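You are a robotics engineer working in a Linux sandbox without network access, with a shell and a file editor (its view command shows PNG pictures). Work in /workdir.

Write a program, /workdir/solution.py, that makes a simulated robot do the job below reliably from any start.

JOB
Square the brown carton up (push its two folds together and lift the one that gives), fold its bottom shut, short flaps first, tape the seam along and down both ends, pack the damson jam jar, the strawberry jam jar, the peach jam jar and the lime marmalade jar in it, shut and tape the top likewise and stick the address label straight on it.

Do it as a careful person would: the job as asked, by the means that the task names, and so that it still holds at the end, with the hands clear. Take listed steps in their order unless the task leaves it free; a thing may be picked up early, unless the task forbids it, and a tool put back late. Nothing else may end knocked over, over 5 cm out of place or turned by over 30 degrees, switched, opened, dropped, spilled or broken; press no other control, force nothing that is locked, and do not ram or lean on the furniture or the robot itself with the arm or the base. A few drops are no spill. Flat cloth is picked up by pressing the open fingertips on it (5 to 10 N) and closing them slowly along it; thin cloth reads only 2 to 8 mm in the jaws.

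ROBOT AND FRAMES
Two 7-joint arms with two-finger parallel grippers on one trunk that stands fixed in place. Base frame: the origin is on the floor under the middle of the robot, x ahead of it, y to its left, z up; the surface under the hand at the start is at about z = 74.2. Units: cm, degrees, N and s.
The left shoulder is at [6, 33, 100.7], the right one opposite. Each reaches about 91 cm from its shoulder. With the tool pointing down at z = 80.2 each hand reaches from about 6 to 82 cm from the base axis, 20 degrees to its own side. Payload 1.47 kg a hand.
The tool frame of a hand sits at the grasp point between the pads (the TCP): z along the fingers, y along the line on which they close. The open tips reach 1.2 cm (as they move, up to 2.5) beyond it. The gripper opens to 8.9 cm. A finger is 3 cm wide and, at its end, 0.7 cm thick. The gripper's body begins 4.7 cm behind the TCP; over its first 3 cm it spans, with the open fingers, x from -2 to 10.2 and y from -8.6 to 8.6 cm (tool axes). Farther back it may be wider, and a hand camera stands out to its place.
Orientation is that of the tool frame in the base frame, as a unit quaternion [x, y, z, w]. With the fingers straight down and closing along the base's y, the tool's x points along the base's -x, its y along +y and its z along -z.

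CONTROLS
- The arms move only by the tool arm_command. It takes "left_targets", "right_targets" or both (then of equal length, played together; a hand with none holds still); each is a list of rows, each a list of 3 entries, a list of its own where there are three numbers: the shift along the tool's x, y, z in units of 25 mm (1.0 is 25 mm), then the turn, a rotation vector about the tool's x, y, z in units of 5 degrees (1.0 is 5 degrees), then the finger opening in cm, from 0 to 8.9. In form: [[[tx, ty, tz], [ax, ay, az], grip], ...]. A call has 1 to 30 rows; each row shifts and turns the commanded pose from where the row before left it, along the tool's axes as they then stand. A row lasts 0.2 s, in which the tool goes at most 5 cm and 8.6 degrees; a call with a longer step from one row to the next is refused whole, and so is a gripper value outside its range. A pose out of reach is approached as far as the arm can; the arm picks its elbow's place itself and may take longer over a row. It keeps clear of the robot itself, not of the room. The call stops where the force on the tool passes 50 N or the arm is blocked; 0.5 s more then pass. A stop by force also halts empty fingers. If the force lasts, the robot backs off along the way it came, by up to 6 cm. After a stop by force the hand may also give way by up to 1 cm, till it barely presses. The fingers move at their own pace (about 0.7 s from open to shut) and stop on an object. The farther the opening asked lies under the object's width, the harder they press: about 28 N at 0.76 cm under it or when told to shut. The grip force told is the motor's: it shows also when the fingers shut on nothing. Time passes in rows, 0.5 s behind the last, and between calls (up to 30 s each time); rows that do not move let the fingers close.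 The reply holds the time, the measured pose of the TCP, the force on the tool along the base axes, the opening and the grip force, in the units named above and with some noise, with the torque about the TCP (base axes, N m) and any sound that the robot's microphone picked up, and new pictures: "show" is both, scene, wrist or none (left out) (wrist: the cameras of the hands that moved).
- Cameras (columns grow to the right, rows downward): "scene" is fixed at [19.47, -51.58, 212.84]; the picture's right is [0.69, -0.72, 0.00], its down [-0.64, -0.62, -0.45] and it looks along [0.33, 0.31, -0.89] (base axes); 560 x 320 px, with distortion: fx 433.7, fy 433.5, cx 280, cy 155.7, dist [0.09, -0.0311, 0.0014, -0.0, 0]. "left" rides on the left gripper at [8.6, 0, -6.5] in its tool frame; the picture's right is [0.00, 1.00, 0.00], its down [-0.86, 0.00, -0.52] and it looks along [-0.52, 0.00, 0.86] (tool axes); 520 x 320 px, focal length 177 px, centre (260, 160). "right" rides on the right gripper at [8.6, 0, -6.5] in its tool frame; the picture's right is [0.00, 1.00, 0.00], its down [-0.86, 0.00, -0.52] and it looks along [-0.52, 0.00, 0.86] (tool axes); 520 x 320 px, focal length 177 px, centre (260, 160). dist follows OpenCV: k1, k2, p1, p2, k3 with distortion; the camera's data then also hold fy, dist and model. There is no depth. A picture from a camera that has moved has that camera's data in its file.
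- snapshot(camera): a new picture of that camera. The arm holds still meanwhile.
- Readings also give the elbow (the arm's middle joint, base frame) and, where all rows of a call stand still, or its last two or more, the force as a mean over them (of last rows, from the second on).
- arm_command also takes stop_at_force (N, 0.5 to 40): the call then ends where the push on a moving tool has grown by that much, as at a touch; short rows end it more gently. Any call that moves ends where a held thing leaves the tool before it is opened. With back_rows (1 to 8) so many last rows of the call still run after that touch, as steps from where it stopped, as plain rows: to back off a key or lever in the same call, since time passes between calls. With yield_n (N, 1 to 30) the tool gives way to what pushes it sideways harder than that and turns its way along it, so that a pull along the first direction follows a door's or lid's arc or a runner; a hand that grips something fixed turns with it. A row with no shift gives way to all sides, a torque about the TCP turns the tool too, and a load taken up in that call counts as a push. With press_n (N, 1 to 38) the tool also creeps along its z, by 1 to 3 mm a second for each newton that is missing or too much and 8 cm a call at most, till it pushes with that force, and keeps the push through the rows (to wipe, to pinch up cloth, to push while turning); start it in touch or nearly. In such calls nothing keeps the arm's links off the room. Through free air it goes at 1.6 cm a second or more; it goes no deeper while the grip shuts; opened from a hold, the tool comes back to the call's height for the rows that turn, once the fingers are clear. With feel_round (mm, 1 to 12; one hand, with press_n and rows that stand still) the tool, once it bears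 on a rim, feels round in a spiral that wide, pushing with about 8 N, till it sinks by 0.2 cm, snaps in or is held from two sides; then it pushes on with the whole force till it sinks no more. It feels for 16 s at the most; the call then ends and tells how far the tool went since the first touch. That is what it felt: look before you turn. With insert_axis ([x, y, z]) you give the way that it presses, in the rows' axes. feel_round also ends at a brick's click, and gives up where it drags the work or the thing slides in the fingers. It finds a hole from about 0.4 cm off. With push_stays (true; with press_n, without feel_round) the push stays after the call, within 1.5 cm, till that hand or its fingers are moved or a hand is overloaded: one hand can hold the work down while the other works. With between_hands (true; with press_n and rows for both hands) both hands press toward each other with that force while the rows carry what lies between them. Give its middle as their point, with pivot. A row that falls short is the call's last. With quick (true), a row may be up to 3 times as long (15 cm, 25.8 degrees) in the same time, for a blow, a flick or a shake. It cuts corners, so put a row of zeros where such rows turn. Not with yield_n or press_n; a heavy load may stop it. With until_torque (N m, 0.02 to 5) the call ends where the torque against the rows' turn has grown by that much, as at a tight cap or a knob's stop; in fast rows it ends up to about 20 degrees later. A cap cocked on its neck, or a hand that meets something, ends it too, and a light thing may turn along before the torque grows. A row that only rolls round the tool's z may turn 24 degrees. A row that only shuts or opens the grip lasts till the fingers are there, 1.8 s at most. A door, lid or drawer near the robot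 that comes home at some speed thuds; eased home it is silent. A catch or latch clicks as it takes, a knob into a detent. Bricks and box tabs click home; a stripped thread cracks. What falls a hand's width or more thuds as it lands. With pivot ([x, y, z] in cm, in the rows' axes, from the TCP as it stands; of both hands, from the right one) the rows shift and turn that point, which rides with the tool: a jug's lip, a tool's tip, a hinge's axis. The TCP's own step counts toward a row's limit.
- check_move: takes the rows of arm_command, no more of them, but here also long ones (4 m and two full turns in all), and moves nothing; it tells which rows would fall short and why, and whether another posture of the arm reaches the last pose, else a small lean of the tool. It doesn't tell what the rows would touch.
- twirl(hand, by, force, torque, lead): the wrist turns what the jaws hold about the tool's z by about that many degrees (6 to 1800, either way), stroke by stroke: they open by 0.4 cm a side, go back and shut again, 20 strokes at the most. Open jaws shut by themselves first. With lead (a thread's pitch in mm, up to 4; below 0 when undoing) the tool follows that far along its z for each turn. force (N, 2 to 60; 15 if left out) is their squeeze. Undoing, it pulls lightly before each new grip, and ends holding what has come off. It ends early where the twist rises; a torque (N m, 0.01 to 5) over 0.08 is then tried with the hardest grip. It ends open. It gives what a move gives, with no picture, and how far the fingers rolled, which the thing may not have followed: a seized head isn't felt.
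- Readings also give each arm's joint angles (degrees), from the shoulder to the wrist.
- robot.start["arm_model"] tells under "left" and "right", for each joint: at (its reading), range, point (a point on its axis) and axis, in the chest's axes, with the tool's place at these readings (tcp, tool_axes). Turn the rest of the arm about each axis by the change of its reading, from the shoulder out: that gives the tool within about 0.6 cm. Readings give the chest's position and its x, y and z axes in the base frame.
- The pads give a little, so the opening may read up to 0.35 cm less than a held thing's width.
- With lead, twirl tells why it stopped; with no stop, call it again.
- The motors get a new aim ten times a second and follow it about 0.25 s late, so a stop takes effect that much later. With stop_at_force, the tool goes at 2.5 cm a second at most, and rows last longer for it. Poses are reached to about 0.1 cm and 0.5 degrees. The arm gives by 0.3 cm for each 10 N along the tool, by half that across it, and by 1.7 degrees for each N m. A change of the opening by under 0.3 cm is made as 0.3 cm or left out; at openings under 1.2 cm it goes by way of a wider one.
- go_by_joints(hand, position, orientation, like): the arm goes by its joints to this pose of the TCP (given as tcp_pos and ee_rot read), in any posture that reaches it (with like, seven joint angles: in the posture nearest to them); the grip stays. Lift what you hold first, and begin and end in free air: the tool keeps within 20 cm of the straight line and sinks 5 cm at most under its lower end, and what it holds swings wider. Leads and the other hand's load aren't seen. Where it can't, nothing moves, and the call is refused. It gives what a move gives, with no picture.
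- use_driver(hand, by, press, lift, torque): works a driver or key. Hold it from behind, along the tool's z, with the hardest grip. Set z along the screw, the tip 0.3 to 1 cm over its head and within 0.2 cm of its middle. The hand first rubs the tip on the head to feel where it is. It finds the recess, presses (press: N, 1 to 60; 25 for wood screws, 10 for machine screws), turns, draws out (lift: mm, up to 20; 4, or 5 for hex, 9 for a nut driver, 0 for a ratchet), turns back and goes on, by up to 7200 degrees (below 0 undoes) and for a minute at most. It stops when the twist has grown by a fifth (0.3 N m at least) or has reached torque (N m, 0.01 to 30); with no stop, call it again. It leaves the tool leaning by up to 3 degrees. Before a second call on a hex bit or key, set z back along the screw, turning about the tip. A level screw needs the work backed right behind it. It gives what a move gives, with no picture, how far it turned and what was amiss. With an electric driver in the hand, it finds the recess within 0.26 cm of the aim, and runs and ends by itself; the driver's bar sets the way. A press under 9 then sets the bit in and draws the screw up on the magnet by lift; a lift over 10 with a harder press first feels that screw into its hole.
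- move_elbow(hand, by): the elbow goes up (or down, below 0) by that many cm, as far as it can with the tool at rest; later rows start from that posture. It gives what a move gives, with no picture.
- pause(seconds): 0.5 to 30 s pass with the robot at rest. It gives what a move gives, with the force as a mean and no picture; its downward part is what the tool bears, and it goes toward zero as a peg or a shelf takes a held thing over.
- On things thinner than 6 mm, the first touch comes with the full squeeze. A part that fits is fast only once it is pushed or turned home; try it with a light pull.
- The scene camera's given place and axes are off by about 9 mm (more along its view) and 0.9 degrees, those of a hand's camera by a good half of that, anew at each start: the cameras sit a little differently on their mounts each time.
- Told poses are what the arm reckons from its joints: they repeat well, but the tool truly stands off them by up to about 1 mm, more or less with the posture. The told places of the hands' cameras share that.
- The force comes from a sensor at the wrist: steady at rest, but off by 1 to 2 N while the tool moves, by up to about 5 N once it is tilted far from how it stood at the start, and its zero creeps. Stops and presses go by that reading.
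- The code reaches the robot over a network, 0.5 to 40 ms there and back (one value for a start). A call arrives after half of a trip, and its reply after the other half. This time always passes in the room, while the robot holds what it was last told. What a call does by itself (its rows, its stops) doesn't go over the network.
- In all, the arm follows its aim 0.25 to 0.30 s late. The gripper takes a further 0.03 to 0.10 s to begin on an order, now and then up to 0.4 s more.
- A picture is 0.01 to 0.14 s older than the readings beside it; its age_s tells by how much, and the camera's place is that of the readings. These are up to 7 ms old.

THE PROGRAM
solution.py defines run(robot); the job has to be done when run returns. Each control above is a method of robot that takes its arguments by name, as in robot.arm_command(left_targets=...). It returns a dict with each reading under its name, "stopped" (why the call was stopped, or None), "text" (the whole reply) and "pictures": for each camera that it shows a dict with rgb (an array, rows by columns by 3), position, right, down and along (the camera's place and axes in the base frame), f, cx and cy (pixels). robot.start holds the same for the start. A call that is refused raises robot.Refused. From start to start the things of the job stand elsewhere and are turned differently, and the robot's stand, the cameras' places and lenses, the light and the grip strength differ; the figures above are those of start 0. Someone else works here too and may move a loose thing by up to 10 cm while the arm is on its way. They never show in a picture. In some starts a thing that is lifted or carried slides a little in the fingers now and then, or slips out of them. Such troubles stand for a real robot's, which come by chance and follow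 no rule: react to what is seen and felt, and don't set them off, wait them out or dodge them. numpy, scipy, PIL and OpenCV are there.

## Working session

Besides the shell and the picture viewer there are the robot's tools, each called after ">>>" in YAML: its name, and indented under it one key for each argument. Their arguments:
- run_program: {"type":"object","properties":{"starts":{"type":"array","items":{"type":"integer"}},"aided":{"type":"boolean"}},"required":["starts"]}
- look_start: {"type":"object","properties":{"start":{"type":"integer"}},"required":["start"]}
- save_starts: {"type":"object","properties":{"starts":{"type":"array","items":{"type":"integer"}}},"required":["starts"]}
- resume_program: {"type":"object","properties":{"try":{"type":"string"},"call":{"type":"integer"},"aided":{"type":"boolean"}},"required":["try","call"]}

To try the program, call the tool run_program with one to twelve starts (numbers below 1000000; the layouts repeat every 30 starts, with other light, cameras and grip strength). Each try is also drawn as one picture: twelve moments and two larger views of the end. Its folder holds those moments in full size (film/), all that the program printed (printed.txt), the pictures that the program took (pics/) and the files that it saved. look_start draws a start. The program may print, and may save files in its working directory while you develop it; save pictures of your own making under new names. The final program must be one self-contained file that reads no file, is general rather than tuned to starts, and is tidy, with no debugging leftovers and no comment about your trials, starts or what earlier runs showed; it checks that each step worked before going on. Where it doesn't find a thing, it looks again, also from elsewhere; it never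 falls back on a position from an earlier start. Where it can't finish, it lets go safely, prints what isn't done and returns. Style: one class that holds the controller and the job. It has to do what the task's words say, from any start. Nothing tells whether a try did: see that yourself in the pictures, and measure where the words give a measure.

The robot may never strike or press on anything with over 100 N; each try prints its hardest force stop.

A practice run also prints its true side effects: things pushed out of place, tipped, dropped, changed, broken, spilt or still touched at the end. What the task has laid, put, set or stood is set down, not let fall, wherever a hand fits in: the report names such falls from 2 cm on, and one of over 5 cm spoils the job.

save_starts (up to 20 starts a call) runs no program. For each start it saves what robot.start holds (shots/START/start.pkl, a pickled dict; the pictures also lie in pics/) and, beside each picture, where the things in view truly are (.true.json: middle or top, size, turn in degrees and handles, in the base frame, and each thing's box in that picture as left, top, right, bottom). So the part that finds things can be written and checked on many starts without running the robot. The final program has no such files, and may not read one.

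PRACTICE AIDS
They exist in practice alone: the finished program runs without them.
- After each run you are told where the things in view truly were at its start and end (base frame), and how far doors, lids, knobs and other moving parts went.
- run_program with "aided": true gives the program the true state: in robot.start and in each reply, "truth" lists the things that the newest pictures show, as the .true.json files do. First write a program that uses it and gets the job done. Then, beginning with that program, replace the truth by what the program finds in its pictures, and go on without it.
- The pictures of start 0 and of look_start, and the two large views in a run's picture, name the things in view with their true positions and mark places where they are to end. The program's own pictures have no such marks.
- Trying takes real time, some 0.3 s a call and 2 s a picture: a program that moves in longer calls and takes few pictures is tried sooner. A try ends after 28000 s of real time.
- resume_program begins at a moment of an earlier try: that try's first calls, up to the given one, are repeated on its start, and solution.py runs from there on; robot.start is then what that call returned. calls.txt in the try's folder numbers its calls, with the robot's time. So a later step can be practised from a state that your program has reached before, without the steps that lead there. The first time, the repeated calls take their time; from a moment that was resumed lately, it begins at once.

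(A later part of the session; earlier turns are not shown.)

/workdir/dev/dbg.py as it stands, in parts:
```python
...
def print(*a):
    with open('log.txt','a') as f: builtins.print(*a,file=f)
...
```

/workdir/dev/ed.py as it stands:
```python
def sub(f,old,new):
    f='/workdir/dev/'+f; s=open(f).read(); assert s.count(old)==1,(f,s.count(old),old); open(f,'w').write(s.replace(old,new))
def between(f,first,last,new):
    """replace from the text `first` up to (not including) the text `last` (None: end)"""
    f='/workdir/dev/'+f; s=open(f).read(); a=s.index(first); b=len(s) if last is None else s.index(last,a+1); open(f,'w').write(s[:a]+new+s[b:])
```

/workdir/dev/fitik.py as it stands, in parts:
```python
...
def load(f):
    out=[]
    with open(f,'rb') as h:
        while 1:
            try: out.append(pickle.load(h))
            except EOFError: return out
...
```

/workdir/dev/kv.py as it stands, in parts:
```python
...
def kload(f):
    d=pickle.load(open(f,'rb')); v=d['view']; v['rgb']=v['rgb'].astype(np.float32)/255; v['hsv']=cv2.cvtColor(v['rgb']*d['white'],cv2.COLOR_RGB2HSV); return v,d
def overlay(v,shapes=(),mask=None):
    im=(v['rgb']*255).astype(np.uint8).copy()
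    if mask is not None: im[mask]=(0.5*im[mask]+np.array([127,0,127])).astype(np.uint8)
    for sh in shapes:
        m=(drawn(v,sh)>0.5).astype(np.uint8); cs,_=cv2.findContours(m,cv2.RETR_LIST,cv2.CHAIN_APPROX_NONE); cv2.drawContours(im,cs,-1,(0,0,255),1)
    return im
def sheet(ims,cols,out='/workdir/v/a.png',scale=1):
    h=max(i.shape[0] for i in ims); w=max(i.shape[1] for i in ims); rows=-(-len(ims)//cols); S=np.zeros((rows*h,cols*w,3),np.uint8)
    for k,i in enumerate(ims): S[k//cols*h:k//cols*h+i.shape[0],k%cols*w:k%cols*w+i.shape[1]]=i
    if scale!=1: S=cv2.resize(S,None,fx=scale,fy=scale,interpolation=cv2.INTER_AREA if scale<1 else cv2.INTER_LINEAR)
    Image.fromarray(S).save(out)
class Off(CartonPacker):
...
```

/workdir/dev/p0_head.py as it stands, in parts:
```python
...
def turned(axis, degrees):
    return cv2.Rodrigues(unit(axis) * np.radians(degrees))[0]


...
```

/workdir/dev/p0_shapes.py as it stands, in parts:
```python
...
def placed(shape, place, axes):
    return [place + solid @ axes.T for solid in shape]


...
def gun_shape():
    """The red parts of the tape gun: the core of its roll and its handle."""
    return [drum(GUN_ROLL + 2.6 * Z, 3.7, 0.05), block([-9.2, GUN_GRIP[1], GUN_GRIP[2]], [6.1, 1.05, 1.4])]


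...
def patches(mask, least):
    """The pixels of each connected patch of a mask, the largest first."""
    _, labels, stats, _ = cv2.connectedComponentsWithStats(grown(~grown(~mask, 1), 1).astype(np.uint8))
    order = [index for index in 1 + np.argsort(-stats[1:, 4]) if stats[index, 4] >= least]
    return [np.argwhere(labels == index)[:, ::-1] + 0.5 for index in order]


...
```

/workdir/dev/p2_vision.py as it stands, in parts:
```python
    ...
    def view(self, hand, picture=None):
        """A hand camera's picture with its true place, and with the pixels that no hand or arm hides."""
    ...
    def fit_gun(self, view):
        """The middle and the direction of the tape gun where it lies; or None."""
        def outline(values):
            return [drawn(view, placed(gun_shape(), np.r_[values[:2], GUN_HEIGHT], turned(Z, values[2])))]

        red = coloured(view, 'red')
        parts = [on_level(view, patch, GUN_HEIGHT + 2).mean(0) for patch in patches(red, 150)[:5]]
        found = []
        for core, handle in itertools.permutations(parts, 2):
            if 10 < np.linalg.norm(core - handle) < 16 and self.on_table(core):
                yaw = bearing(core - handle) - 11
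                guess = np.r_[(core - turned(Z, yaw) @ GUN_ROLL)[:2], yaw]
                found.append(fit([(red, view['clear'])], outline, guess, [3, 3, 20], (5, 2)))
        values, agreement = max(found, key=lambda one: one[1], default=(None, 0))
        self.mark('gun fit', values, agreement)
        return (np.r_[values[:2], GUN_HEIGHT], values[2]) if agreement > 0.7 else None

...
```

```bash
cd /workdir && cat dev/p4_tape.py dev/p5_jars.py dev/p6_run.py dev/x1.py dev/x2.py dev/truth.py dev/b.sh dev/r.sh dev/s.sh
```

```text
    # ---------------------------------------------------------------- taping

    def holding_gun(self, s, h, tilt):
        """The right hand's pose with the roller at s along the seam, h above the lid, and the handle tilted ahead."""
        axes = tool_axes(self.v, sin(tilt) * self.u - cos(tilt) * Z) @ self.gun_axes.T
        return self.at(s, 0, LID + h) - axes @ self.roller, axes, 0.0

    def on_gun(self, lift, opening):
        middle, yaw = self.gun
        return middle + turned(Z, yaw) @ GUN_GRIP + lift * Z, turned(Z, yaw) @ DOWN @ turned(Y, GUN_LEAN), opening

    def over_gun(self):
        """The gun hanging nose down above its place."""
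        return self.on_gun(22, 0)[0] - 2 * X, leaning(-X, 10, X), 0.0

    def take_gun(self):
        self.rest('right')
        self.find_gun()
        self.go('right', self.over_gun(), ELBOW_OUT)
        for _ in range(4):
            self.move(right=self.on_gun(8, 6.5))
            before, self.gun = self.gun, self.fit_gun(self.view('right')) or self.gun
            if np.linalg.norm(self.gun[0] - before[0]) < 1.5:
                break
        self.move(right=self.on_gun(4.5, 6.5))
        self.need(self.move(right=self.on_gun(0, 6.5), stop_at_force=12), 'the fingers came down on the tape gun')
        self.mark('at gun')
        self.need(1.7 < self.grip('right', 0) < 2.8, 'the fingers missed the handle of the tape gun')
        self.held, self.gun_home = ('right', 'tape gun'), self.gun_home or self.gun
        self.move(right=[self.on_gun(5, 0), self.over_gun()])
        self.mark('gun level')

    def put_gun_back(self):
        self.gun = self.gun_home
        self.go('right', self.over_gun(), ELBOW_OUT)
        self.move(right=[self.on_gun(7, 0), self.on_gun(2.5, 0)])
        self.held = None
        self.move(right=self.on_gun(0, 0), step=0.7, hold=2)
        self.mark('gun down')
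        self.grip('right', 6.5)
        self.move(right=[self.on_gun(7, 6.5), self.over_gun()[:2]])
        self.rest('right')

    def roller_place(self):
        position, axes = self.pose('right')
        place = position + axes @ self.roller - self.at(0, 0, LID)
        return np.array([place @ self.u, place[2]])

    def roll_to(self, place, tilt, side, force, free):
        """Roll the gun to a place (s, h), pressed on card that faces at the angle `side` from u.

        Gives the card's push on the roller, along u and upward.
        """
        face = cos(side) * self.u + sin(side) * Z
        pose = self.holding_gun(*place, tilt)
        across = np.cross(self.v, pose[1] @ self.roller)
        give = ARM_GIVE * face + WRIST_GIVE * across * (across @ face)
        self.move(right=moved(pose, -force * give), step=0.5, turn=3, hold=1, on=True)
        push = self.force('right') - free
        self.mark('roll %.1f %.1f %d %d' % (*place, tilt, side) + ' f=%.1f,%.1f' % (push @ self.u, push[2]))
        return np.array([push @ self.u, push[2]])

    def roll_along(self, side, stations, force, free):
        """Roll over a flat face of the carton through stations (s or h, tilt)."""
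        face = np.array([cos(side), sin(side)])
        for station, tilt in stations:
            for _ in range(5):
                place = np.where(abs(face) > 0.5, self.roller_place(), station)
                bears = self.roll_to(place, tilt, side, force, free) @ face > 0.45 * force
                if bears:
                    break
            self.need(bears, 'the roller does not bear on the carton')

    def roll_round(self, corner, first, tilts, free):
        """Roll round the edge where the roller's ways along two faces meet, from the face at the angle `first`.

        The push is light and the way widens when it grows, or the roller would lodge in the step under the lid.
        """
        centre, radius = corner - EDGE_RADIUS * np.sign(corner), EDGE_RADIUS
        for side, tilt in zip(np.linspace(first, first + 90, 6), np.linspace(*tilts, 6)):
            for _ in range(5):
                push = np.linalg.norm(self.roll_to(centre + radius * heading(side)[:2], tilt, side, 3, free))
                if push < 6:
                    break
                radius += 0.2

    def anchoring(self):
        """The left fingertips on the lid beside the gun's way, as near the carton's middle as they reach."""
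        axes = tool_axes(0.73 * self.u - 0.46 * self.v - 0.5 * Z, self.v + 0.55 * Z)
        poses = [by_tips(self.at(s, 5.8, LID + 0.9), axes) for s in range(0, -7, -1)]
        return next((pose for pose in poses if reach_left_over('left', pose) > 2.5), poses[-1])

    def raise_elbow(self):
        if self.reading['right_elbow'][2] < 126:
            self.call('move_elbow', hand='right', by=20)

    def tape_seam(self):
        """Roll the tape up the right end, along the seam and down the left end, and cut it there."""
        u, v, gun = self.u, self.v, self.holding_gun
        wall = HALF_LENGTH + CARD + ROLLER_RADIUS
        self.need(self.find_gun_in_hand(), 'the tape gun hangs askew in the fingers')
        aside = gun(wall + 8, 12, 35), ELBOW_UP[:6] + [100]
        self.go('right', *aside)
        self.move(right=gun(wall + 3, 4, 3), turn=6)
        self.need(self.find_gun_in_hand(), 'the tape gun hangs askew in the fingers')
        self.move(right=[gun(wall + 2, -6, 3), gun(wall + 1.3, -6, 3)], step=2, hold=2)
        free = self.force('right')
        self.roll_along(0, [(h, 3) for h in (-6, -6, -4.5, -3, -1.5)], 6, free)
        middle = self.roller_place()[0] - wall
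        self.roll_round(np.array([middle + wall, ROLLER_RADIUS + 0.2]), 0, (3, 18), free)
        self.roll_along(90, [(s, 18) for s in (9.3, 8, 6.3, 4.4, 2.5)], 9, free)
        self.mark('half way')
        anchor = self.anchoring()
        self.move(left=[(self.pose('left')[0] + 2.5 * Z - 1.5 * u,), moved(anchor, 3 * Z - 5 * u), moved(anchor, 1.2 * Z)],
                  step=3, hold=2, on=True)
        self.need(self.bear('left', -22 * Z, self.force('left'), travel=3), 'the left hand missed the lid')
        self.mark('anchored')
        self.roll_along(90, [(middle + s, 24 - 2.8 * s) for s in (0, -2, -4, -6, -7.5, -8.8)], 8, free)
        self.raise_elbow()
        self.roll_round(np.array([middle - wall, self.roller_place()[1]]), 90, (48, 54), free)
        self.raise_elbow()
        self.roll_along(180, [(h, 54) for h in (-0.9, -2.4, -3.9, -5.4, -6.8)], 6, free)
        self.mark('down near wall')
        self.raise_elbow()
        self.sounds = ''
        for tilt in (48, 44, 41, 38, 35):
            if 'snap' not in self.sounds:
                self.roll_along(180, [(-6.8, tilt)], 5, free)
        self.move(right=[gun(middle - wall - 3, -6.8, 42)], step=1, hold=2, on=True)
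        self.mark('cut')
        self.move(left=[moved(anchor, 4 * Z), moved(anchor, 10 * Z - 9 * u + 8 * v)], on=True)
        self.move(right=[gun(-wall - 3, 4, 42), gun(-wall, 12, 42)])
        self.go('right', *aside)
        self.rest('left')


    # ---------------------------------------------------------------- jars

    def jar_grasp(self, hand, name, place, tilts):
        """The roomiest pose in reach from which a hand grips a jar by its top: (merit, pose, tilt); or None."""
        found, ahead = [], bearing(place - SHOULDER[hand])
        for tilt, turn in itertools.product(tilts, range(-90, 91, 15)):
            pose = place + (JAR_GRIP_HEIGHT - JAR_HEIGHT / 2) * Z, leaning(-heading(ahead + turn), tilt, heading(ahead + turn)), 7.2
            if min(reach_left_over(hand, pose), reach_left_over(hand, moved(pose, 12 * Z))) > 2.5:
                room = self.room_for(pose, name)
                if room > -0.8:
                    found.append((min(room, 2.5) - abs(turn) / 100 - tilt / 60, pose, tilt))
        return max(found, key=lambda one: one[0], default=None)

    def find_jar(self, name):
        """Look over the jars' side of the table, from one place after another, till this jar is seen."""
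        self.jars.pop(name, None)
        for hand, ahead, left in (('left', -6, 34), ('left', 4, 42), ('right', -6, 8), ('right', -4, -22)):
            self.note_jars(self.look(hand, self.mat + [ahead, left, 0], [-8, 0, 38]))
            self.rest(hand)
            if name in self.jars:
                return
        self.need(False, f'the {name} is not to be seen standing on the table')

    def take_jar(self, hand, name, tilts):
        """Grip a jar and lift it over the others. Gives the hand's tilt; or None if the jar is out of its reach."""
        for _ in range(5):
            grasp = self.jar_grasp(hand, name, self.jars[name], tilts)
            if grasp is None:
                return None
            pose = grasp[1]
            self.move(**{hand: [(np.r_[self.pose(hand)[0][:2], max(100, self.pose(hand)[0][2])],),
                                self.raised(hand, pose), moved(pose, 10 * Z)]})
            view = self.view(hand)
            before, place = self.jars.pop(name), self.fit_jar(view, name)
            self.need(place is not None, f'the {name} is not where it was')
            self.note_jars(view)
            if np.linalg.norm(place - before) < 1.5:
                break
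        pose = moved(pose, place - before)
        del self.jars[name]
        self.move(**{hand: moved(pose, 4.5 * Z)})
        self.need(self.move(**{hand: pose}, stop_at_force=6), f'the fingers came down on the {name}')
        self.need(4 < self.grip(hand, 0) < 5.5, f'the fingers missed the {name}')
        self.mark('jar gripped')
        self.held = hand, name
        self.shift(hand, 9.5 * Z, step=3)
        return grasp[2]

    @staticmethod
    def raised(hand, pose):
        """A pose lifted above the carton's flaps, and drawn toward the shoulder as far as the arm's length asks."""
        pose = (np.r_[pose[0][:2], 99], *pose[1:])
        while reach_left_over(hand, pose) < 2.5:
            pose = moved(pose, unit((SHOULDER[hand] - pose[0]) * [1, 1, 0]))
        return pose

    def set_jar_down(self, hand, pose, way_in):
        """Lower the jar along a direction till it stands, let it go, and draw the hand out the same way."""
        landed = not self.move(**{hand: (pose[0] + 1.5 * way_in, pose[1])}, stop_at_force=4)
        self.mark('jar down')
        self.need(landed and self.pose(hand)[0][2] < pose[0][2] + 2.2, 'a jar did not get down to its place')
        self.held = None
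        self.grip(hand, self.opening(hand) + 1.2)
        self.shift(hand, -9 * way_in, step=2)

    def hand_on(self, name, tilt):
        """Let the left hand stand a jar where the right one reaches it."""
        held_at = self.take_jar('left', name, (0, 20, 35))
        self.need(held_at is not None, f'neither hand reaches the {name}')
        found = []
        for x, y in itertools.product(range(-12, 4, 3), range(13, 42, 3)):
            place = self.mat + [x, y, JAR_HEIGHT / 2]
            if all(np.linalg.norm(place - there) > 7.5 for other, there in self.jars.items() if other != name):
                put = self.jar_grasp('left', name, place, [held_at])
                take = put and self.jar_grasp('right', name, place, [tilt])
                if take:
                    found.append((min(put[0], take[0]) + 0.02 * x - 2 * (abs(y - MAT_HALF_SIZE[1]) < 2.6), put[1], place))
        _, pose, place = max(found, key=lambda one: one[0])
        self.move(left=(pose[0] + 9.5 * Z, pose[1]), step=3.5, turn=6)
        self.shift('left', -5 * Z)
        self.set_jar_down('left', pose, -Z)
        self.jars[name] = place
        self.shift('left', 8 * Z - 5 * X + 5 * Y)
        self.rest('left')

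    def pack_jar(self, name):
        """Stand a jar at a free place in the carton. The hand leans inward so that its links pass the short flap."""
        def room(slot):
            return min([6] + [np.linalg.norm(slot[:2] - other) for other in self.packed.values()])

        if name in self.packed:
            return
        s, t, tilt = max(np.array(JAR_SLOTS), key=room)
        if not self.held:
            if name not in self.jars:
                self.find_jar(name)
            if self.take_jar('right', name, [tilt]) is None:
                self.rest('right')
                self.hand_on(name, tilt)
                self.need(self.take_jar('right', name, [tilt]) is not None, f'the right hand does not reach the {name}')
        lean = turned(self.v, -12 * np.sign(s))
        pose = self.at(s, t, JAR_GRIP_HEIGHT + 0.2 - SHORT_HINGE), lean @ leaning(-self.v, tilt, self.v)
        way_in = -lean @ Z
        self.move(right=[self.raised('right', self.pose('right')), (pose[0] - 19 * way_in, pose[1])], step=3.5, turn=6)
        self.mark('over carton')
        self.set_jar_down('right', pose, way_in)
        self.shift('right', 10 * Z)
        self.look_into_carton()
        self.need(name in self.packed, f'the {name} is not to be seen in the carton')

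    # ---------------------------------------------------------------- the job

    def shut_and_tape(self, over):
        self.fold_short_flaps(over)
        self.fold_long_flaps()
        self.top_shut, self.bottom_shut, self.splay = self.bottom_shut, True, np.zeros(2)
        self.find_carton(beside_left=True)
        self.take_gun()
        self.tape_seam()
        self.put_gun_back()

    def turn_over(self):
        self.find_carton()
        self.swivel_shut()
        self.find_carton()
        self.turn_carton((0, 0), 'lying', 15)
        self.find_carton()
        self.turn_carton((-2.5, 1.5), 'upright', 14)
        self.find_carton()

    def pack_jars(self):
        self.look_into_carton()
        for name in JARS:
            self.attempt(lambda: self.pack_jar(name), self.look_into_carton)

    def withdraw(self):
        """Take the hands that carry nothing up and away."""
        for hand in HANDS:
            self.shift(hand, max(0, 100 - self.pose(hand)[0][2]) * Z)
            if not self.carries(hand):
                self.grip(hand, 8.9)
                self.rest(hand)

    def attempt(self, step, look_again, tries=4):
        """Do a step; after trouble, draw back, look how things stand and try again."""
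        for done in range(tries):
            try:
                if done:
                    self.withdraw()
                    look_again()
                return step()
            except Trouble as trouble:
                self.mark('TROUBLE ' + str(trouble))
                if done == tries - 1:
                    raise
def inspect(b):
    b.look('left',b.at(-10,0,3),-16*b.u+10*Z,-b.u); b.rest('left'); b.look('right',b.at(10,0,3),12*b.u+14*Z-6*b.v,-b.v); b.rest('right')
def run(robot):
    b=Dev(robot); b.peek=('released','down','short released','shut','cut','swivelled','splayed','jar down')
    def job():
        b.survey(); b.find_carton(); b.lay_out(); b.square_up(); b.turn_carton((0,1.4),'on flaps',15.8); b.find_carton(); b.swivel()
        b.shut_and_tape(118); inspect(b)
        b.turn_over(); b.swivel(); b.splay_long_flaps(); b.pack_jars(); b.find_carton(); b.shut_and_tape(106); inspect(b); b.find_carton()
    guarded(b,job)
def inspect(b):
    b.look('left',b.at(-10,0,3),-16*b.u+10*Z,-b.u); b.rest('left'); b.look('right',b.at(10,0,3),12*b.u+14*Z-6*b.v,-b.v); b.rest('right')
def run(robot):
    b=resumed(robot); b.peek=('short over','short released','shut','cut','shorts held'); b.splay=np.zeros(2); b.packed={}
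    def job():
        b.splay_long_flaps(); b.state(); b.pack_jars(); b.state(); b.shut_and_tape(106); inspect(b); b.find_carton()
    guarded(b,job)
import builtins, pickle
REFUSED_FREE=0
np.set_printoptions(precision=2,suppress=True,linewidth=200)
def log(*a):
    with open('log.txt','a') as f: builtins.print(*a,file=f)
def r1(v): return '['+','.join('%.1f'%x for x in v)+']'
class Dev(CartonPacker):
    ncall=0; verbose=True; shots=0
    def call(s,name,**kw):
        with open('states.pkl','ab') as f: pickle.dump((s.ncall,{k:v for k,v in s.__dict__.items() if k not in('robot','reading','overview','peek','heard')}),f)
        s.ncall+=1; before={h:(s.reading[h+'_joint angles'],s.aim[h]) for h in HANDS}; r=s.logged(name,kw)
        with open('calls.pkl','ab') as f: pickle.dump(dict(n=s.ncall,name=name,kw=kw,before=before,after={k:v for k,v in r.items() if k not in('pictures','truth')}),f)
        if (r['stopped'] and 'as was asked' not in r['stopped']) or 'out of reach' in r['text']:
            log('  !!',s.ncall,(r['stopped'] or '')[:110],[l[:210] for l in r['text'].split('\n') if 'out of reach' in l],[[int(x) for x in s.reading[h+'_joint angles']] for h in HANDS])
            if s.strict and ('passed its limit' in (r['stopped'] or '') or 'blocked' in (r['stopped'] or '')): s.need(False,'hard stop')
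        snd=[l for l in r['text'].split('\n') if 'ound' in l or 'heard' in l or 'microphone' in l]
        s.heard=s.heard+[l.replace('heard: ','') for l in snd]
        return r
    def logged(s,name,kw):
        try: return super().call(name,**kw)
        except Refusal as e: s.ncall-=REFUSED_FREE; log('  !!',s.ncall,name,e); raise
    def T(s):
        T=s.reading.get('truth',[]); T=T['things'] if isinstance(T,dict) else T
        return {t['name'].replace('brown carton ',''):t for t in T}
    def mark(s,tag,*values):
        if values: return log(s.ncall,tag,*[np.round(v,2) if v is not None else v for v in values])
        B=np.array([s.u,s.v,Z]); out=[s.ncall,tag]
        if tag.startswith('roll'):
            p,R=s.pose('right'); a,A,_=s.aim['right']; o=s.at(0,0,LID)
            return log(*out,'at',r1((B@(p+R@s.roller-o))[::2]),'aim',r1((B@(a+A@s.roller-o))[::2]),'F'+r1(B@s.force('right')),'LF'+r1(B@s.force('left')),*s.noises())
        for h in HANDS:
            out+=[h[0].upper()+r1(B@(s.tips(h)-s.middle)),'F'+r1(B@s.force(h)),'w%.1f'%s.opening(h),str([int(x) for x in s.reading[h+'_joint angles']]).replace(' ','')]
        if s.held==('right','tape gun') and s.roller is not None and s.opening('right')>1.5 and s.aim['right'][2]==0:
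            p,R=s.pose('right'); out+=['roller'+r1(B@(p+R@s.roller-s.at(0,0,LID)))]
        if tag in('flat','lifted'): out+=['span %.2f'%np.linalg.norm(s.tips('left')-s.tips('right'))]
        log(*out,*s.noises())
        if s.verbose and tag in s.peek: s.state()
    heard=[]
    def noises(s): h,s.heard=s.heard,[]; return h
    peek=(); strict=True
    def state(s,cam='scene'):
        s.call('snapshot',camera=cam); T=s.T(); B=np.array([s.u,s.v,Z])
        nm=lambda n:''.join(w[:2] if w in('back','bottom') else w[0] for w in n.split() if w!='flap')
        log('     ',' '.join(f"{nm(n)}={t['now']}" for n,t in T.items() if 'now' in t),'|',*[nm(n)+r1(B@(np.array(t['centre'])-s.middle)) for n,t in T.items() if n.endswith(('wall','carton')) or ' jar' in n and np.linalg.norm(np.array(t['centre'])-s.middle)<12],T.get('inside',{}).get('yaw'))
    def view(s,hand,picture=None):
        v=super().view(hand,picture)
        pickle.dump(dict(view={**v,'rgb':(v['rgb']*255).astype(np.uint8),'hsv':None},white=s.white[hand],truth=s.T(),hand=hand,pose=s.pose(hand),box=(s.middle,s.u,s.stance,s.splay),mat=s.mat),open('k%03d_%s.pkl'%(s.ncall,hand),'wb')); return v
    def fit_carton(s,view):
        r=super().fit_carton(view); T=s.T()
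        if r is not None and 'left wall' in T and 'right wall' in T and s.stance!='flat':
            l,q=np.array(T['left wall']['centre']),np.array(T['right wall']['centre']); log('      true',r1((l+q)/2),'%.1f'%((bearing(q-l)+180)%180-180),'wall',T['left wall'].get('now'))
        return r

def resumed(robot):
    import base64; b=Dev(robot); b.__dict__.update(pickle.loads(base64.b64decode(STATE))); return b
def guarded(b,job):
    try: job()
    except Trouble as e: log('GAVE UP',repr(e))
    b.state()
#!/bin/bash
cd /workdir; cat dev/p[0-9]_*.py dev/truth.py "$@" > solution.py; python3 -m py_compile solution.py
#!/bin/bash
# r.sh try call xN.py : build for resume_program with the packer's state after that call
cd /workdir; python3 - "$1" "$2" > /tmp/state.py <<'P'
import pickle,sys,base64
f=open(f'/workdir/runs/{sys.argv[1]}/states.pkl','rb')
while True:
    n,d=pickle.load(f)
    if n==int(sys.argv[2]): break
print('STATE=%r'%base64.b64encode(pickle.dumps(d)))
P
dev/b.sh /tmp/state.py $3
#!/bin/bash
# short log of the last n runs
cd /workdir; date; dev/l.sh ${1:-1} 400 | grep -vE "fit [a-z]|label fit|gun fit| roll |calibrated" | sed -E 's/ \[[-0-9,]+\]//g' | cut -c1-${2:-170}
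```

```bash
cd /workdir && dev/b.sh dev/x1.py && cat dev/l.sh dev/m.sh && sed -n 1,60p dev/kv.py && python3 - <<'E'
import json
d=json.load(open('shots/0/pics/000_scene.true.json')) if False else None
E
ls shots/0 shots/0/pics start0/pics
```

```text
#!/bin/bash
cd /workdir; for R in $(ls -d runs/* | tail -${1:-1}); do echo $R; cut -c1-${2:-260} $R/log.txt; cat $R/printed.txt | tail -5; done
#!/bin/bash
# montage of the last run's pictures: m.sh cols scale glob...
cd /workdir; R=$(ls -d runs/* | tail -1); c=$1; s=$2; shift 2; F=""
for g in "$@"; do F="$F $(ls $R/pics/$g 2>/dev/null)"; done; rm -f v/a.png; python3 dev/mont.py v/a.png $c $s $F
# offline helpers for saved views
import glob,pickle,sys
exec(''.join(open(f).read() for f in sorted(glob.glob('/workdir/dev/p[0-9]_*.py'))))
from PIL import Image
np.set_printoptions(precision=2,suppress=True,linewidth=200)
def kload(f):
    d=pickle.load(open(f,'rb')); v=d['view']; v['rgb']=v['rgb'].astype(np.float32)/255; v['hsv']=cv2.cvtColor(v['rgb']*d['white'],cv2.COLOR_RGB2HSV); return v,d
def overlay(v,shapes=(),mask=None):
    im=(v['rgb']*255).astype(np.uint8).copy()
    if mask is not None: im[mask]=(0.5*im[mask]+np.array([127,0,127])).astype(np.uint8)
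    for sh in shapes:
        m=(drawn(v,sh)>0.5).astype(np.uint8); cs,_=cv2.findContours(m,cv2.RETR_LIST,cv2.CHAIN_APPROX_NONE); cv2.drawContours(im,cs,-1,(0,0,255),1)
    return im
def sheet(ims,cols,out='/workdir/v/a.png',scale=1):
    h=max(i.shape[0] for i in ims); w=max(i.shape[1] for i in ims); rows=-(-len(ims)//cols); S=np.zeros((rows*h,cols*w,3),np.uint8)
    for k,i in enumerate(ims): S[k//cols*h:k//cols*h+i.shape[0],k%cols*w:k%cols*w+i.shape[1]]=i
    if scale!=1: S=cv2.resize(S,None,fx=scale,fy=scale,interpolation=cv2.INTER_AREA if scale<1 else cv2.INTER_LINEAR)
    Image.fromarray(S).save(out)
class Off(CartonPacker):
    def __init__(s,d=None):
        if d: s.mat=d['mat']; s.middle,s.u,s.stance,s.splay=d['box']; s.v=np.cross(Z,s.u); s.jars={}; s.packed=[]; s.gun=(np.array([63.8,-48.2,76.9]),4); s.bottom_shut=s.top_shut=False; s.splay=np.zeros(2)+s.splay
    def mark(s,tag,*v): print('  ',tag,*[np.round(x,2) if x is not None else x for x in v])
shots/0:
pics
start.pkl

shots/0/pics:
000_left.json
000_left.png
000_left.true.json
000_right.json
000_right.png
000_right.true.json
000_scene.json
000_scene.png
000_scene.true.json

start0/pics:
000_left.json
000_left.png
000_right.json
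000_right.png
000_scene.json
000_scene.png
```

>>> run_program:
  starts: [0]
  aided: true

```text
start 0: the program ran to its end; ended at 755 s after 398 calls; force stops 0; side effects: jam carton back top is still touched; jam carton front top is still touched; picture: runs/059_start0/film.png
truly, at the start (base frame, cm): brown carton middle [60.0, -11.0, 74.4], turned -90.0 degrees; damson jam jar middle [53.1, 16.0, 77.1], turned -117.0 degrees; brown carton inside top [56.0, -11.0, 81.5], turned -90.0 degrees; strawberry jam jar middle [47.0, 5.7, 77.2], turned 133.0 degrees; peach jam jar middle [49.5, 25.4, 77.1], turned 138.0 degrees; lime marmalade jar middle [63.3, 19.9, 77.1], turned 174.0 degrees; address label middle [71.0, 13.0, 81.5], turned -90.0 degrees; brown carton left bottom flap middle [52.3, -8.0, 75.0], turned to 0.0 degrees (shut 90.0, open 0.0); brown carton front bottom flap middle [51.9, -11.0, 74.4], turned to 0.0 degrees (shut 90.0, open 0.0); brown carton back bottom flap middle [51.9, -25.0, 75.3], turned to 0.0 degrees (shut 90.0, open 0.0); brown carton left wall middle [60.0, -8.0, 75.0], turned to 2.0 degrees (shut 90.0, open 0.0); brown carton back wall middle [60.0, -25.0, 75.3], turned to 178.0 degrees (shut 90.0, open 0.0); brown carton left top flap middle [67.7, -8.0, 75.0], turned to 0.0 degrees (shut 90.0, open 0.0); brown carton front top flap middle [68.1, -11.0, 74.4], turned to 0.0 degrees (shut 90.0, open 0.0); brown carton back top flap middle [68.1, -25.0, 75.3], turned to 0.0 degrees (shut 90.0, open 0.0)
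truly, at the end (base frame, cm): brown carton middle [63.6, -12.8, 78.9], turned -39.0 degrees; lime marmalade jar middle [60.8, -23.6, 78.0], turned -149.0 degrees; address label middle [71.0, 13.0, 81.5], turned -90.0 degrees; brown carton left wall middle [51.2, -11.9, 78.9], turned to 89.2 degrees (shut 90.0, open 0.0); brown carton back top flap middle [56.9, -21.2, 83.5], turned to 90.3 degrees (shut 90.0, open 0.0); brown carton front top flap middle [61.3, -15.5, 83.5], turned to 90.3 degrees (shut 90.0, open 0.0); red tape gun middle [63.7, -48.4, 76.9], turned 5.0 degrees; brown carton back wall middle [54.6, -24.0, 78.9], turned to 90.8 degrees (shut 90.0, open 0.0); brown carton right top flap middle [64.2, -22.6, 83.1], turned to 90.0 degrees (shut 90.0, open 0.0); brown carton right wall middle [67.0, -24.9, 78.9], turned to 89.2 degrees (shut 90.0, open 0.0); carton leaflet middle [91.4, -38.0, 87.3], turned -90.0 degrees; label feeder middle [73.6, 13.0, 77.7], turned -90.0 degrees; tower post middle [76.3, -83.1, 80.9], turned -90.0 degrees; biscuit press leaflet middle [90.6, 6.0, 87.3], turned 90.0 degrees
truly, parts that move: brown carton left bottom flap turns from 90 (shut) to 0 (open) degrees: 0 at the start, 0 to 102.9 on the way, 89.7 at the end; brown carton front bottom flap turns from 90 (shut) to 0 (open) degrees: 0 at the start, -0.1 to 90.3 on the way, 90 at the end; brown carton back bottom flap turns from 90 (shut) to 0 (open) degrees: 0 at the start, 0 to 90.3 on the way, 90 at the end; brown carton left wall turns from 90 (shut) to 0 (open) degrees: 2 at the start, 2 to 135 on the way, 89.2 at the end; brown carton back wall turns from 90 (shut) to 0 (open) degrees: 178 at the start, 45 to 178 on the way, 90.8 at the end; brown carton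 left top flap turns from 90 (shut) to 0 (open) degrees: 0 at the start, -2.9 to 90 on the way, 90 at the end; brown carton front top flap turns from 90 (shut) to 0 (open) degrees: 0 at the start, -62.2 to 90.3 on the way, 90.3 at the end; brown carton back top flap turns from 90 (shut) to 0 (open) degrees: 0 at the start, -61.8 to 90.3 on the way, 90.3 at the end
```

```bash
cd /workdir && dev/s.sh 1 200 | tail -60
```

```text
259 over carton L[-50.9,29.7,30.4] F[-0.2,0.3,0.2] w3.0 R[-0.4,4.0,17.3] F[0.0,-0.4,-1.2] w5.0
260 jar down L[-50.9,29.7,30.4] F[-0.3,0.3,0.3] w3.0 R[-4.4,3.8,-1.3] F[0.6,-0.0,0.4] w5.0
      lbo=89.7 fbo=90.0 lw=89.2 ft=-27.0 babo=89.9 lt=-0.7 baw=90.8 rbo=89.7 rw=89.2 bat=-34.3 | bc[-0.2,6.8,-0.3] djj[-4.4,2.9,-0.9] lw[-10.3,-0.2,-0.3] baw[-0.1,-7.4,-0.2] rw[10.0,-0.4,-0.3] None
266 carton fit [ 59.1  -18.62 -38.52  -0.1   33.49  27.22] 0.96
      true [59.3,-18.7,78.9] -38.4 wall 89.2
266 packed [-4.3  3.2] 0
271 jar gripped L[-50.5,29.6,30.4] F[-0.1,0.4,0.4] w3.0 R[-24.6,12.4,-2.6] F[0.7,0.3,0.5] w5.0
273 over carton L[-50.5,29.6,30.4] F[0.0,0.3,0.4] w3.0 R[0.4,3.8,17.3] F[1.1,-0.3,-1.3] w5.0
274 jar down L[-50.6,29.6,30.4] F[-0.0,0.2,0.3] w3.0 R[4.1,3.7,-1.4] F[0.2,0.4,-0.4] w5.0
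      fbo=90.0 rbo=89.7 rw=89.2 babo=89.9 ft=-27.0 rt=-0.0 baw=90.8 lbo=89.7 lw=89.2 bat=-34.3 | bc[0.2,7.3,-0.3] djj[-4.3,3.3,-1.2] sjj[4.0,2.8,-0.9] rw[10.4,0.1,-0.3] baw[0.3,-7.1,-0.2] lw[-9.9,0.1,
280 carton fit [ 59.31 -18.56 -38.38   0.04  35.98  24.72] 0.96
      true [59.4,-18.8,78.9] -38.4 wall 89.2
280 packed [-4.33  3.06] [4.19 2.39] 0
286 jar gripped L[-35.4,28.1,-2.7] F[0.4,0.5,0.3] w5.0 R[0.4,-22.0,33.5] F[-0.3,-0.1,0.3] w8.9
290 jar down L[-17.1,19.2,-2.7] F[-0.2,0.5,-1.3] w5.0 R[0.4,-22.0,33.5] F[0.1,-0.1,0.3] w8.9
      lw=89.2 ft=-27.0 lt=-1.5 lbo=89.7 fbo=90.0 babo=89.9 bat=-34.3 rbo=89.7 | bc[0.1,7.1,-0.3] djj[-4.3,3.2,-1.2] sjj[4.3,2.6,-1.2] lw[-10.0,-0.1,-0.3] -38.0
300 jar gripped L[-50.6,29.5,30.7] F[-0.2,0.5,0.1] w6.1 R[-16.7,19.1,-2.8] F[-0.2,-0.0,0.5] w5.0
  !! 301 stopped in row 4 (right hand): the held thing left the tool; the commanded pose is now the measured one [] [[-6, -29, 0, 119, 0, 90, -5], [25, 43, 18, 70, -13, 68, 6]]
301 TROUBLE the peach jam jar slipped out of the fingers L[-50.6,29.5,30.7] F[-0.2,0.2,0.1] w6.1 R[-16.7,19.1,6.5] F[0.1,-0.1,0.2] w0.8
309 carton fit [ 59.06 -18.88 -38.46  -0.02  31.6   29.73] 0.96
      true [59.4,-18.8,78.9] -38.4 wall 89.2
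309 packed [-4.37  3.39] [4.18 2.85] 0
317 jar gripped L[-50.6,29.9,31.6] F[-0.2,0.3,-0.1] w8.9 R[-18.6,20.0,-2.8] F[0.3,0.1,0.2] w5.0
319 over carton L[-50.6,29.9,31.6] F[-0.3,0.4,-0.1] w8.9 R[-0.3,-2.8,17.1] F[0.0,0.0,-1.1] w5.0
320 jar down L[-50.6,29.9,31.6] F[-0.2,0.5,-0.2] w8.9 R[-4.3,-2.8,-1.6] F[0.2,0.3,0.7] w5.0
      baw=90.8 lbo=89.7 lw=89.2 fbo=90.0 lt=-1.8 bat=-34.3 rbo=89.7 ft=-27.0 rw=89.2 rt=-0.5 | bc[0.1,7.5,-0.3] djj[-4.3,3.6,-1.2] sjj[4.3,3.0,-1.2] pjj[-4.2,-2.7,-0.9] baw[0.2,-6.8,-0.3] lw[-10.0,0.3
326 carton fit [ 58.95 -18.5  -39.3    0.01  36.37  25.05] 0.96
      true [59.1,-18.6,78.9] -39.4 wall 89.2
326 packed [-4.35  3.01] [4.22 2.51] [-4.69 -3.15] 0
332 jar gripped L[-20.4,32.4,-2.7] F[0.2,0.5,0.1] w5.0 R[1.1,-21.7,33.6] F[-0.1,0.0,0.3] w8.9
336 jar down L[-16.2,19.2,-2.5] F[0.1,0.6,0.4] w4.9 R[1.1,-21.7,33.6] F[-0.2,0.1,0.1] w8.9
      lw=89.2 ft=-27.0 lt=-1.3 lbo=89.7 fbo=90.0 babo=89.9 bat=-34.2 rbo=89.7 | bc[0.2,7.1,-0.3] djj[-4.3,3.2,-1.2] sjj[4.4,2.7,-1.2] pjj[-4.7,-3.1,-1.2] lw[-10.0,-0.0,-0.3] -40.0
346 jar gripped L[-50.7,28.9,30.7] F[-0.0,0.4,0.1] w6.1 R[-16.7,19.2,-2.8] F[-0.1,0.2,0.5] w5.0
348 over carton L[-50.7,28.9,30.7] F[-0.0,0.4,0.1] w6.1 R[0.4,-3.0,17.0] F[-0.5,0.2,-1.6] w5.0
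349 jar down L[-50.7,28.9,30.7] F[-0.0,0.4,0.0] w6.1 R[4.4,-2.9,-1.6] F[-0.2,0.5,-0.3] w5.0
      baw=90.8 rbo=89.7 rw=89.2 rt=-0.5 bat=-34.2 lbo=89.7 ft=-27.0 lw=89.2 lt=-1.3 | bc[0.2,7.1,-0.3] lmj[4.2,-3.0,-0.9] baw[0.2,-7.2,-0.3] rw[10.3,-0.1,-0.3] lw[-10.0,-0.0,-0.3] None
355 carton fit [ 59.15 -18.4  -39.61  -0.33  41.21  23.5 ] 0.96
      true [59.1,-18.7,78.9] -39.6 wall 89.2
355 packed [-4.45  2.87] [4.18 2.3 ] [-4.71 -3.4 ] [ 4.68 -3.32] 0
357 carton fit [ 58.93 -18.59 -39.39   0.22  34.14  23.88] 0.96
      true [59.1,-18.7,78.9] -39.6 wall 89.2
358 short ready L[-13.3,-0.0,8.9] F[0.4,0.2,0.0] w0.0 R[13.4,0.5,8.9] F[-0.0,0.2,0.3] w0.0
359 short over L[-5.6,0.1,5.2] F[0.8,0.8,5.4] w0.0 R[5.3,0.4,4.0] F[-0.1,-1.5,4.4] w0.0
362 short released L[-15.2,6.0,17.6] F[0.5,0.2,-0.1] w0.0 R[7.4,0.4,14.8] F[0.1,-0.1,0.1] w0.0
      rt=53.7 ft=-27.1 bat=-34.2 lt=51.8 rw=89.2 baw=90.8 lw=89.2 rbo=89.7 fbo=90.0 | bc[0.1,7.2,-0.3] djj[-4.4,3.2,-1.2] sjj[4.3,2.7,-1.2] pjj[-4.8,-3.0,-1.2] lmj[4.8,-2.9,-1.2] rw[10.3,0.0,-0.3] baw
365 shorts held L[-13.2,11.3,12.0] F[0.7,0.1,0.4] w4.0 R[0.0,-2.4,4.3] F[-0.4,-0.6,4.1] w7.6
367 pinched L[-7.0,9.5,8.7] F[0.4,1.7,0.3] w0.4 R[0.0,-2.4,4.3] F[-0.4,-1.0,4.4] w7.6
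368 far flap L[-7.0,2.8,7.6] F[3.9,-1.9,0.0] w0.4 R[0.0,-2.4,4.2] F[-0.6,0.8,2.4] w7.6
370 near ready L[-7.1,3.0,7.6] F[0.5,0.4,-1.1] w0.4 R[-2.1,-12.6,6.6] F[-0.0,0.5,0.3] w0.0
371 near flap L[-7.0,3.0,7.6] F[0.6,2.2,-1.8] w0.4 R[-1.9,-2.4,6.8] F[-0.4,-3.0,3.7] w0.0
372 near held L[-7.0,3.0,7.6] F[1.3,0.5,-1.9] w0.4 R[4.6,-2.1,5.8] F[-0.1,-3.2,7.8] w0.0
376 over L[-5.0,-0.0,10.6] F[0.4,1.2,1.0] w8.9 R[4.6,-2.1,5.7] F[0.8,-1.7,6.6] w0.0
377 hold L[-4.9,-0.2,6.3] F[-0.2,0.6,7.5] w3.6 R[4.5,-2.1,5.4] F[1.7,0.4,3.1] w0.0
383 shut L[-5.0,-0.2,5.8] F[-0.5,0.8,19.0] w3.5 R[4.6,-12.2,17.2] F[0.4,0.0,0.4] w0.0
      lt=90.0 lw=89.2 bat=90.3 ft=90.3 lbo=89.7 baw=90.8 rt=90.0 babo=90.0 fbo=90.0 | bc[-0.1,7.4,-0.3] djj[-4.5,3.4,-1.2] sjj[4.2,2.9,-1.2] pjj[-4.9,-2.9,-1.2] lmj[4.6,-2.7,-1.2] lw[-10.2,0.3,-0.3] b
386 carton fit [ 58.69 -18.42 -39.15  -0.42   0.     0.  ] 0.95
      true [59.1,-18.4,78.9] -39.4 wall 89.2
396 at gun L[-4.7,-0.2,5.8] F[-0.7,0.4,19.3] w3.5 R[17.1,-20.3,-3.7] F[0.3,0.8,-0.3] w6.5
GAVE UP Trouble('the fingers missed the handle of the tape gun')
      lw=89.2 bat=90.3 ft=90.3 baw=90.8 rt=90.0 rw=89.2 | bc[0.3,7.5,-0.3] lmj[4.9,-2.7,-1.2] lw[-9.9,0.3,-0.3] baw[0.4,-6.9,-0.3] rw[10.5,0.2,-0.3] None
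```

View /workdir/runs/059_start0/film.png

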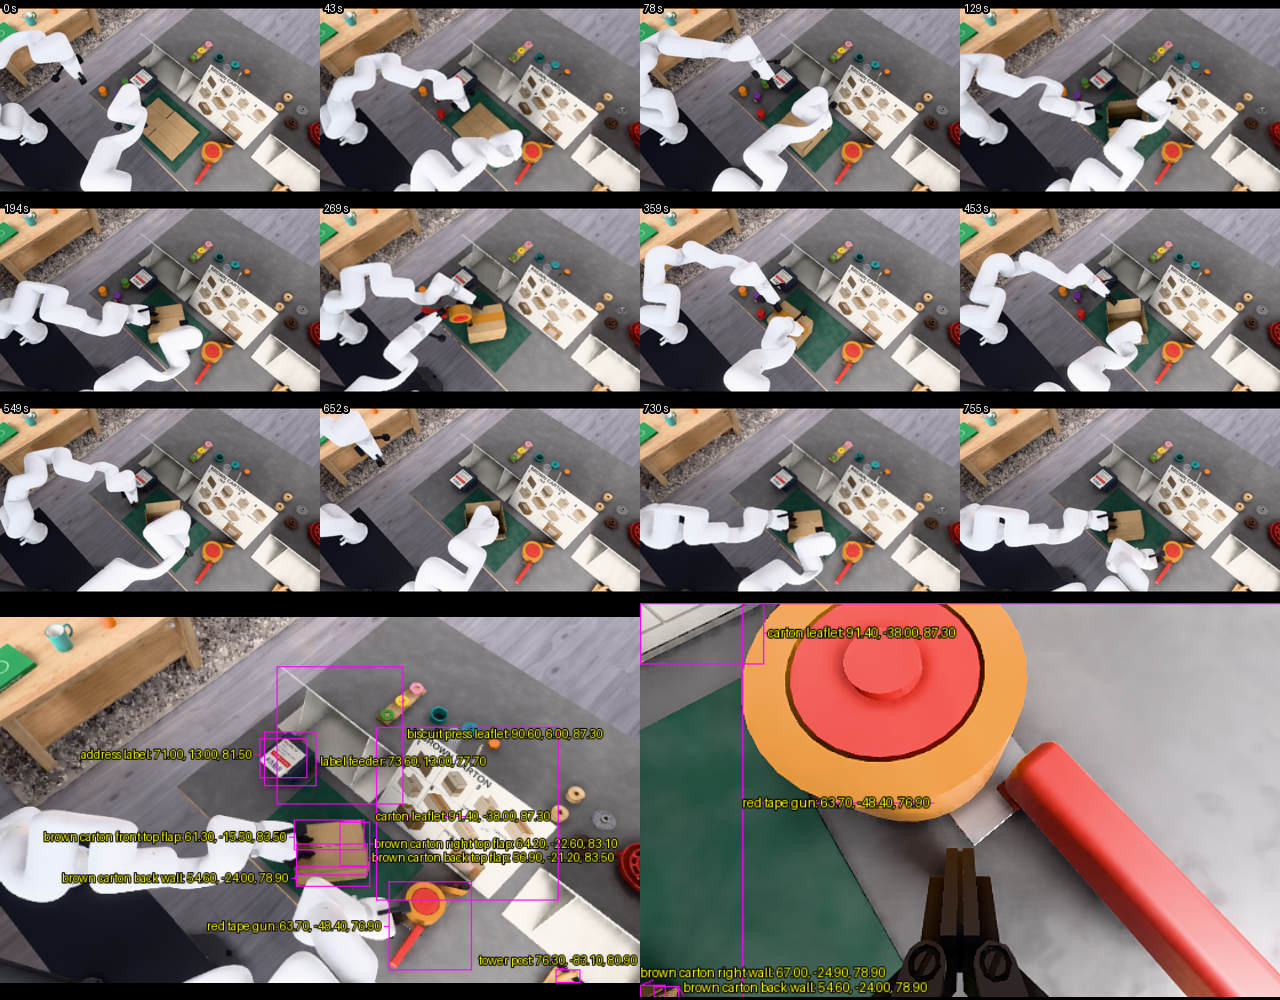

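```bash
cd /workdir && grep -E "gun fit|at gun|gun down|TROUBLE|!!" runs/059_start0/log.txt | cut -c1-220; ls runs/059_start0/k39* runs/059_start0/k38*; python3 - <<'E'
exec(open('dev/kv.py').read())
import glob
fs=sorted(glob.glob('runs/059_start0/k38[7-9]*')+glob.glob('runs/059_start0/k39*'))
ims=[]
for f in fs:
    v,d=kload(f); o=Off(d); g=o.fit_gun(v); print(f,g)
    ims.append(overlay(v,[placed(gun_shape(),g[0],turned(Z,g[1]))] if g else []))
sheet(ims,2)
E
```

```text
16 gun fit [ 62.87 -48.22   4.87] 0.83
97 gun fit [ 62.84 -48.32   5.06] 0.85
100 gun fit [ 62.8  -48.4    4.83] 0.9
102 at gun L[-4.0,0.2,6.0] F[0.7,0.3,17.1] w3.6 [72,30,-20,101,95,-6,-77] R[18.8,-25.9,-10.2] F[0.8,-0.1,-0.3] w6.5 [-78,51,63,134,38,-24,-87]
  !! 141  ['right hand out of reach, approached as far as the arm can: row 1'] [[50, 32, -20, 98, 105, 37, -42], [0, -46, 40, 158, -14, 4, 166]]
  !! 148  ['right hand out of reach, approached as far as the arm can: row 1'] [[50, 32, -20, 98, 105, 37, -42], [-1, -53, 52, 161, -3, 4, 166]]
  !! 154  ['right hand out of reach, approached as far as the arm can: row 1'] [[50, 32, -20, 98, 105, 37, -42], [-11, -51, 68, 165, 8, -7, 165]]
168 gun down L[-49.2,31.7,23.7] F[0.1,0.4,0.2] w0.0 [-7,-29,1,119,0,90,-6] R[19.0,-25.5,-10.3] F[0.5,-0.2,-1.3] w2.2 [-78,50,61,136,31,-24,-80] snap
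  !! 301 stopped in row 4 (right hand): the held thing left the tool; the commanded pose is now the measured one [] [[-6, -29, 0, 119, 0, 90, -5], [25, 43, 18, 70, -13, 68, 6]]
301 TROUBLE the peach jam jar slipped out of the fingers L[-50.6,29.5,30.7] F[-0.2,0.2,0.1] w6.1 [-6,-29,0,119,0,90,-5] R[-16.7,19.1,6.5] F[0.1,-0.1,0.2] w0.8 [25,43,18,70,-13,68,6]
389 gun fit [ 63.21 -48.4    4.65] 0.85
392 gun fit [ 63.17 -45.64 -34.53] 0.91
394 gun fit None 0
396 at gun L[-4.7,-0.2,5.8] F[-0.7,0.4,19.3] w3.5 [94,46,-50,103,124,12,-89] R[17.1,-20.3,-3.7] F[0.3,0.8,-0.3] w6.5 [-35,45,44,129,59,-54,-42]
runs/059_start0/k386_right.pkl
runs/059_start0/k389_right.pkl
runs/059_start0/k392_right.pkl
runs/059_start0/k394_right.pkl
   gun fit [ 63.21 -48.4    4.66] 0.85
runs/059_start0/k389_right.pkl (array([ 63.21, -48.4 ,  76.9 ]), np.float64(4.660142413893612))
   gun fit [ 63.18 -45.59 -35.25] 0.91
runs/059_start0/k392_right.pkl (array([ 63.18, -45.59,  76.9 ]), np.float64(-35.24513240980206))
   gun fit None 0
runs/059_start0/k394_right.pkl None
```

View /workdir/v/a.png

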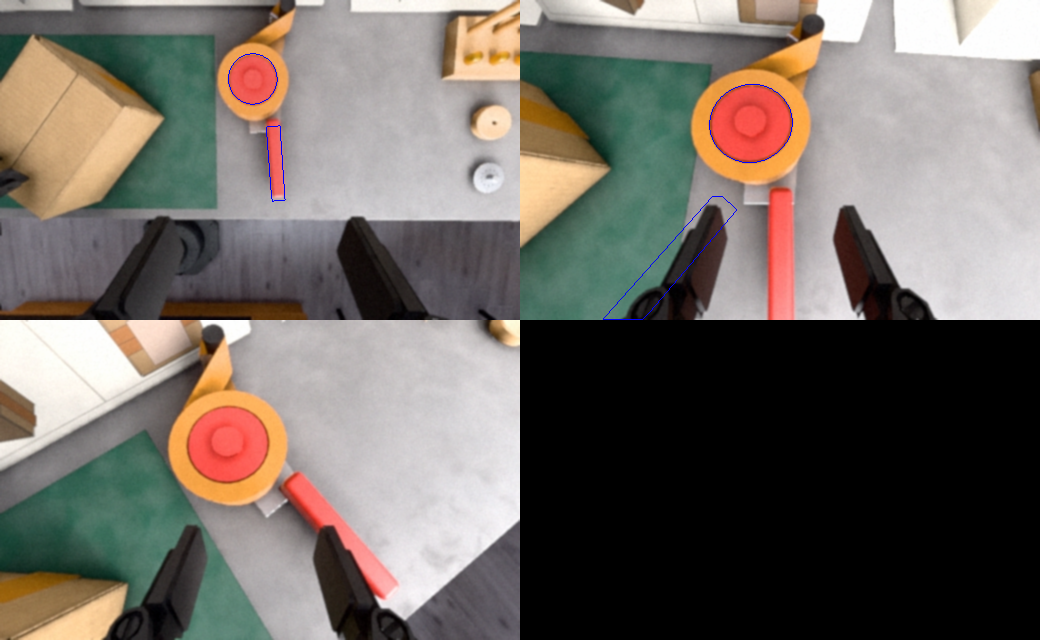

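```bash
cd /workdir && python3 - <<'E'
exec(open('dev/ed.py').read())
sub('p2_vision.py',"""for patch in patches(red, 150)[:5]]""","""for patch in patches(red & view['clear'], 150)[:5]]""")
sub('p2_vision.py',"if 10 < np.linalg.norm(core - handle) < 16","if 8 < np.linalg.norm(core - handle) < 16")
E
python3 - <<'E'
exec(open('dev/kv.py').read())
import glob
fs=sorted(glob.glob('runs/059_start0/k38[7-9]*')+glob.glob('runs/059_start0/k39*'))
for f in fs:
    v,d=kload(f); o=Off(d); g=o.fit_gun(v)
fs=sorted(glob.glob('runs/059_start0/k01*left*'))
print(fs)
sheet([overlay(kload(f)[0]) for f in fs],2)
E
python3 - <<'E'
import json
for f in ('scene','left'):
  d=json.load(open(f'/workdir/shots/0/pics/000_{f}.true.json'))
  d=d['things'] if isinstance(d,dict) else d
  for t in d:
    if 'label' in t['name']: print(t)
E
ls v | head -50
```

```text
   gun fit [ 63.21 -48.4    4.66] 0.85
   gun fit [ 63.14 -48.41   4.52] 0.86
   gun fit [ 63.07 -48.34   4.1 ] 0.87
['runs/059_start0/k011_left.pkl', 'runs/059_start0/k015_left.pkl']
{'name': 'address label', 'centre': [71.0, 13.0, 81.5], 'size': [9.2, 11.4, 0.0], 'yaw': -90.0, 'tilt': 0, 'foot_top_z': [81.4, 81.6], 'box': [227, 106, 268, 140]}
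{'name': 'address label', 'centre': [71.0, 13.0, 81.5], 'size': [9.2, 11.4, 0.0], 'yaw': -90.0, 'tilt': 0, 'foot_top_z': [81.4, 81.6], 'box': [204, 213, 242, 241]}
a.png
all_scene0.png
all_scene1.png
all_scene2.png
b.png
c.png
s0_left.png
s0_right.png
s0_scene.png
```

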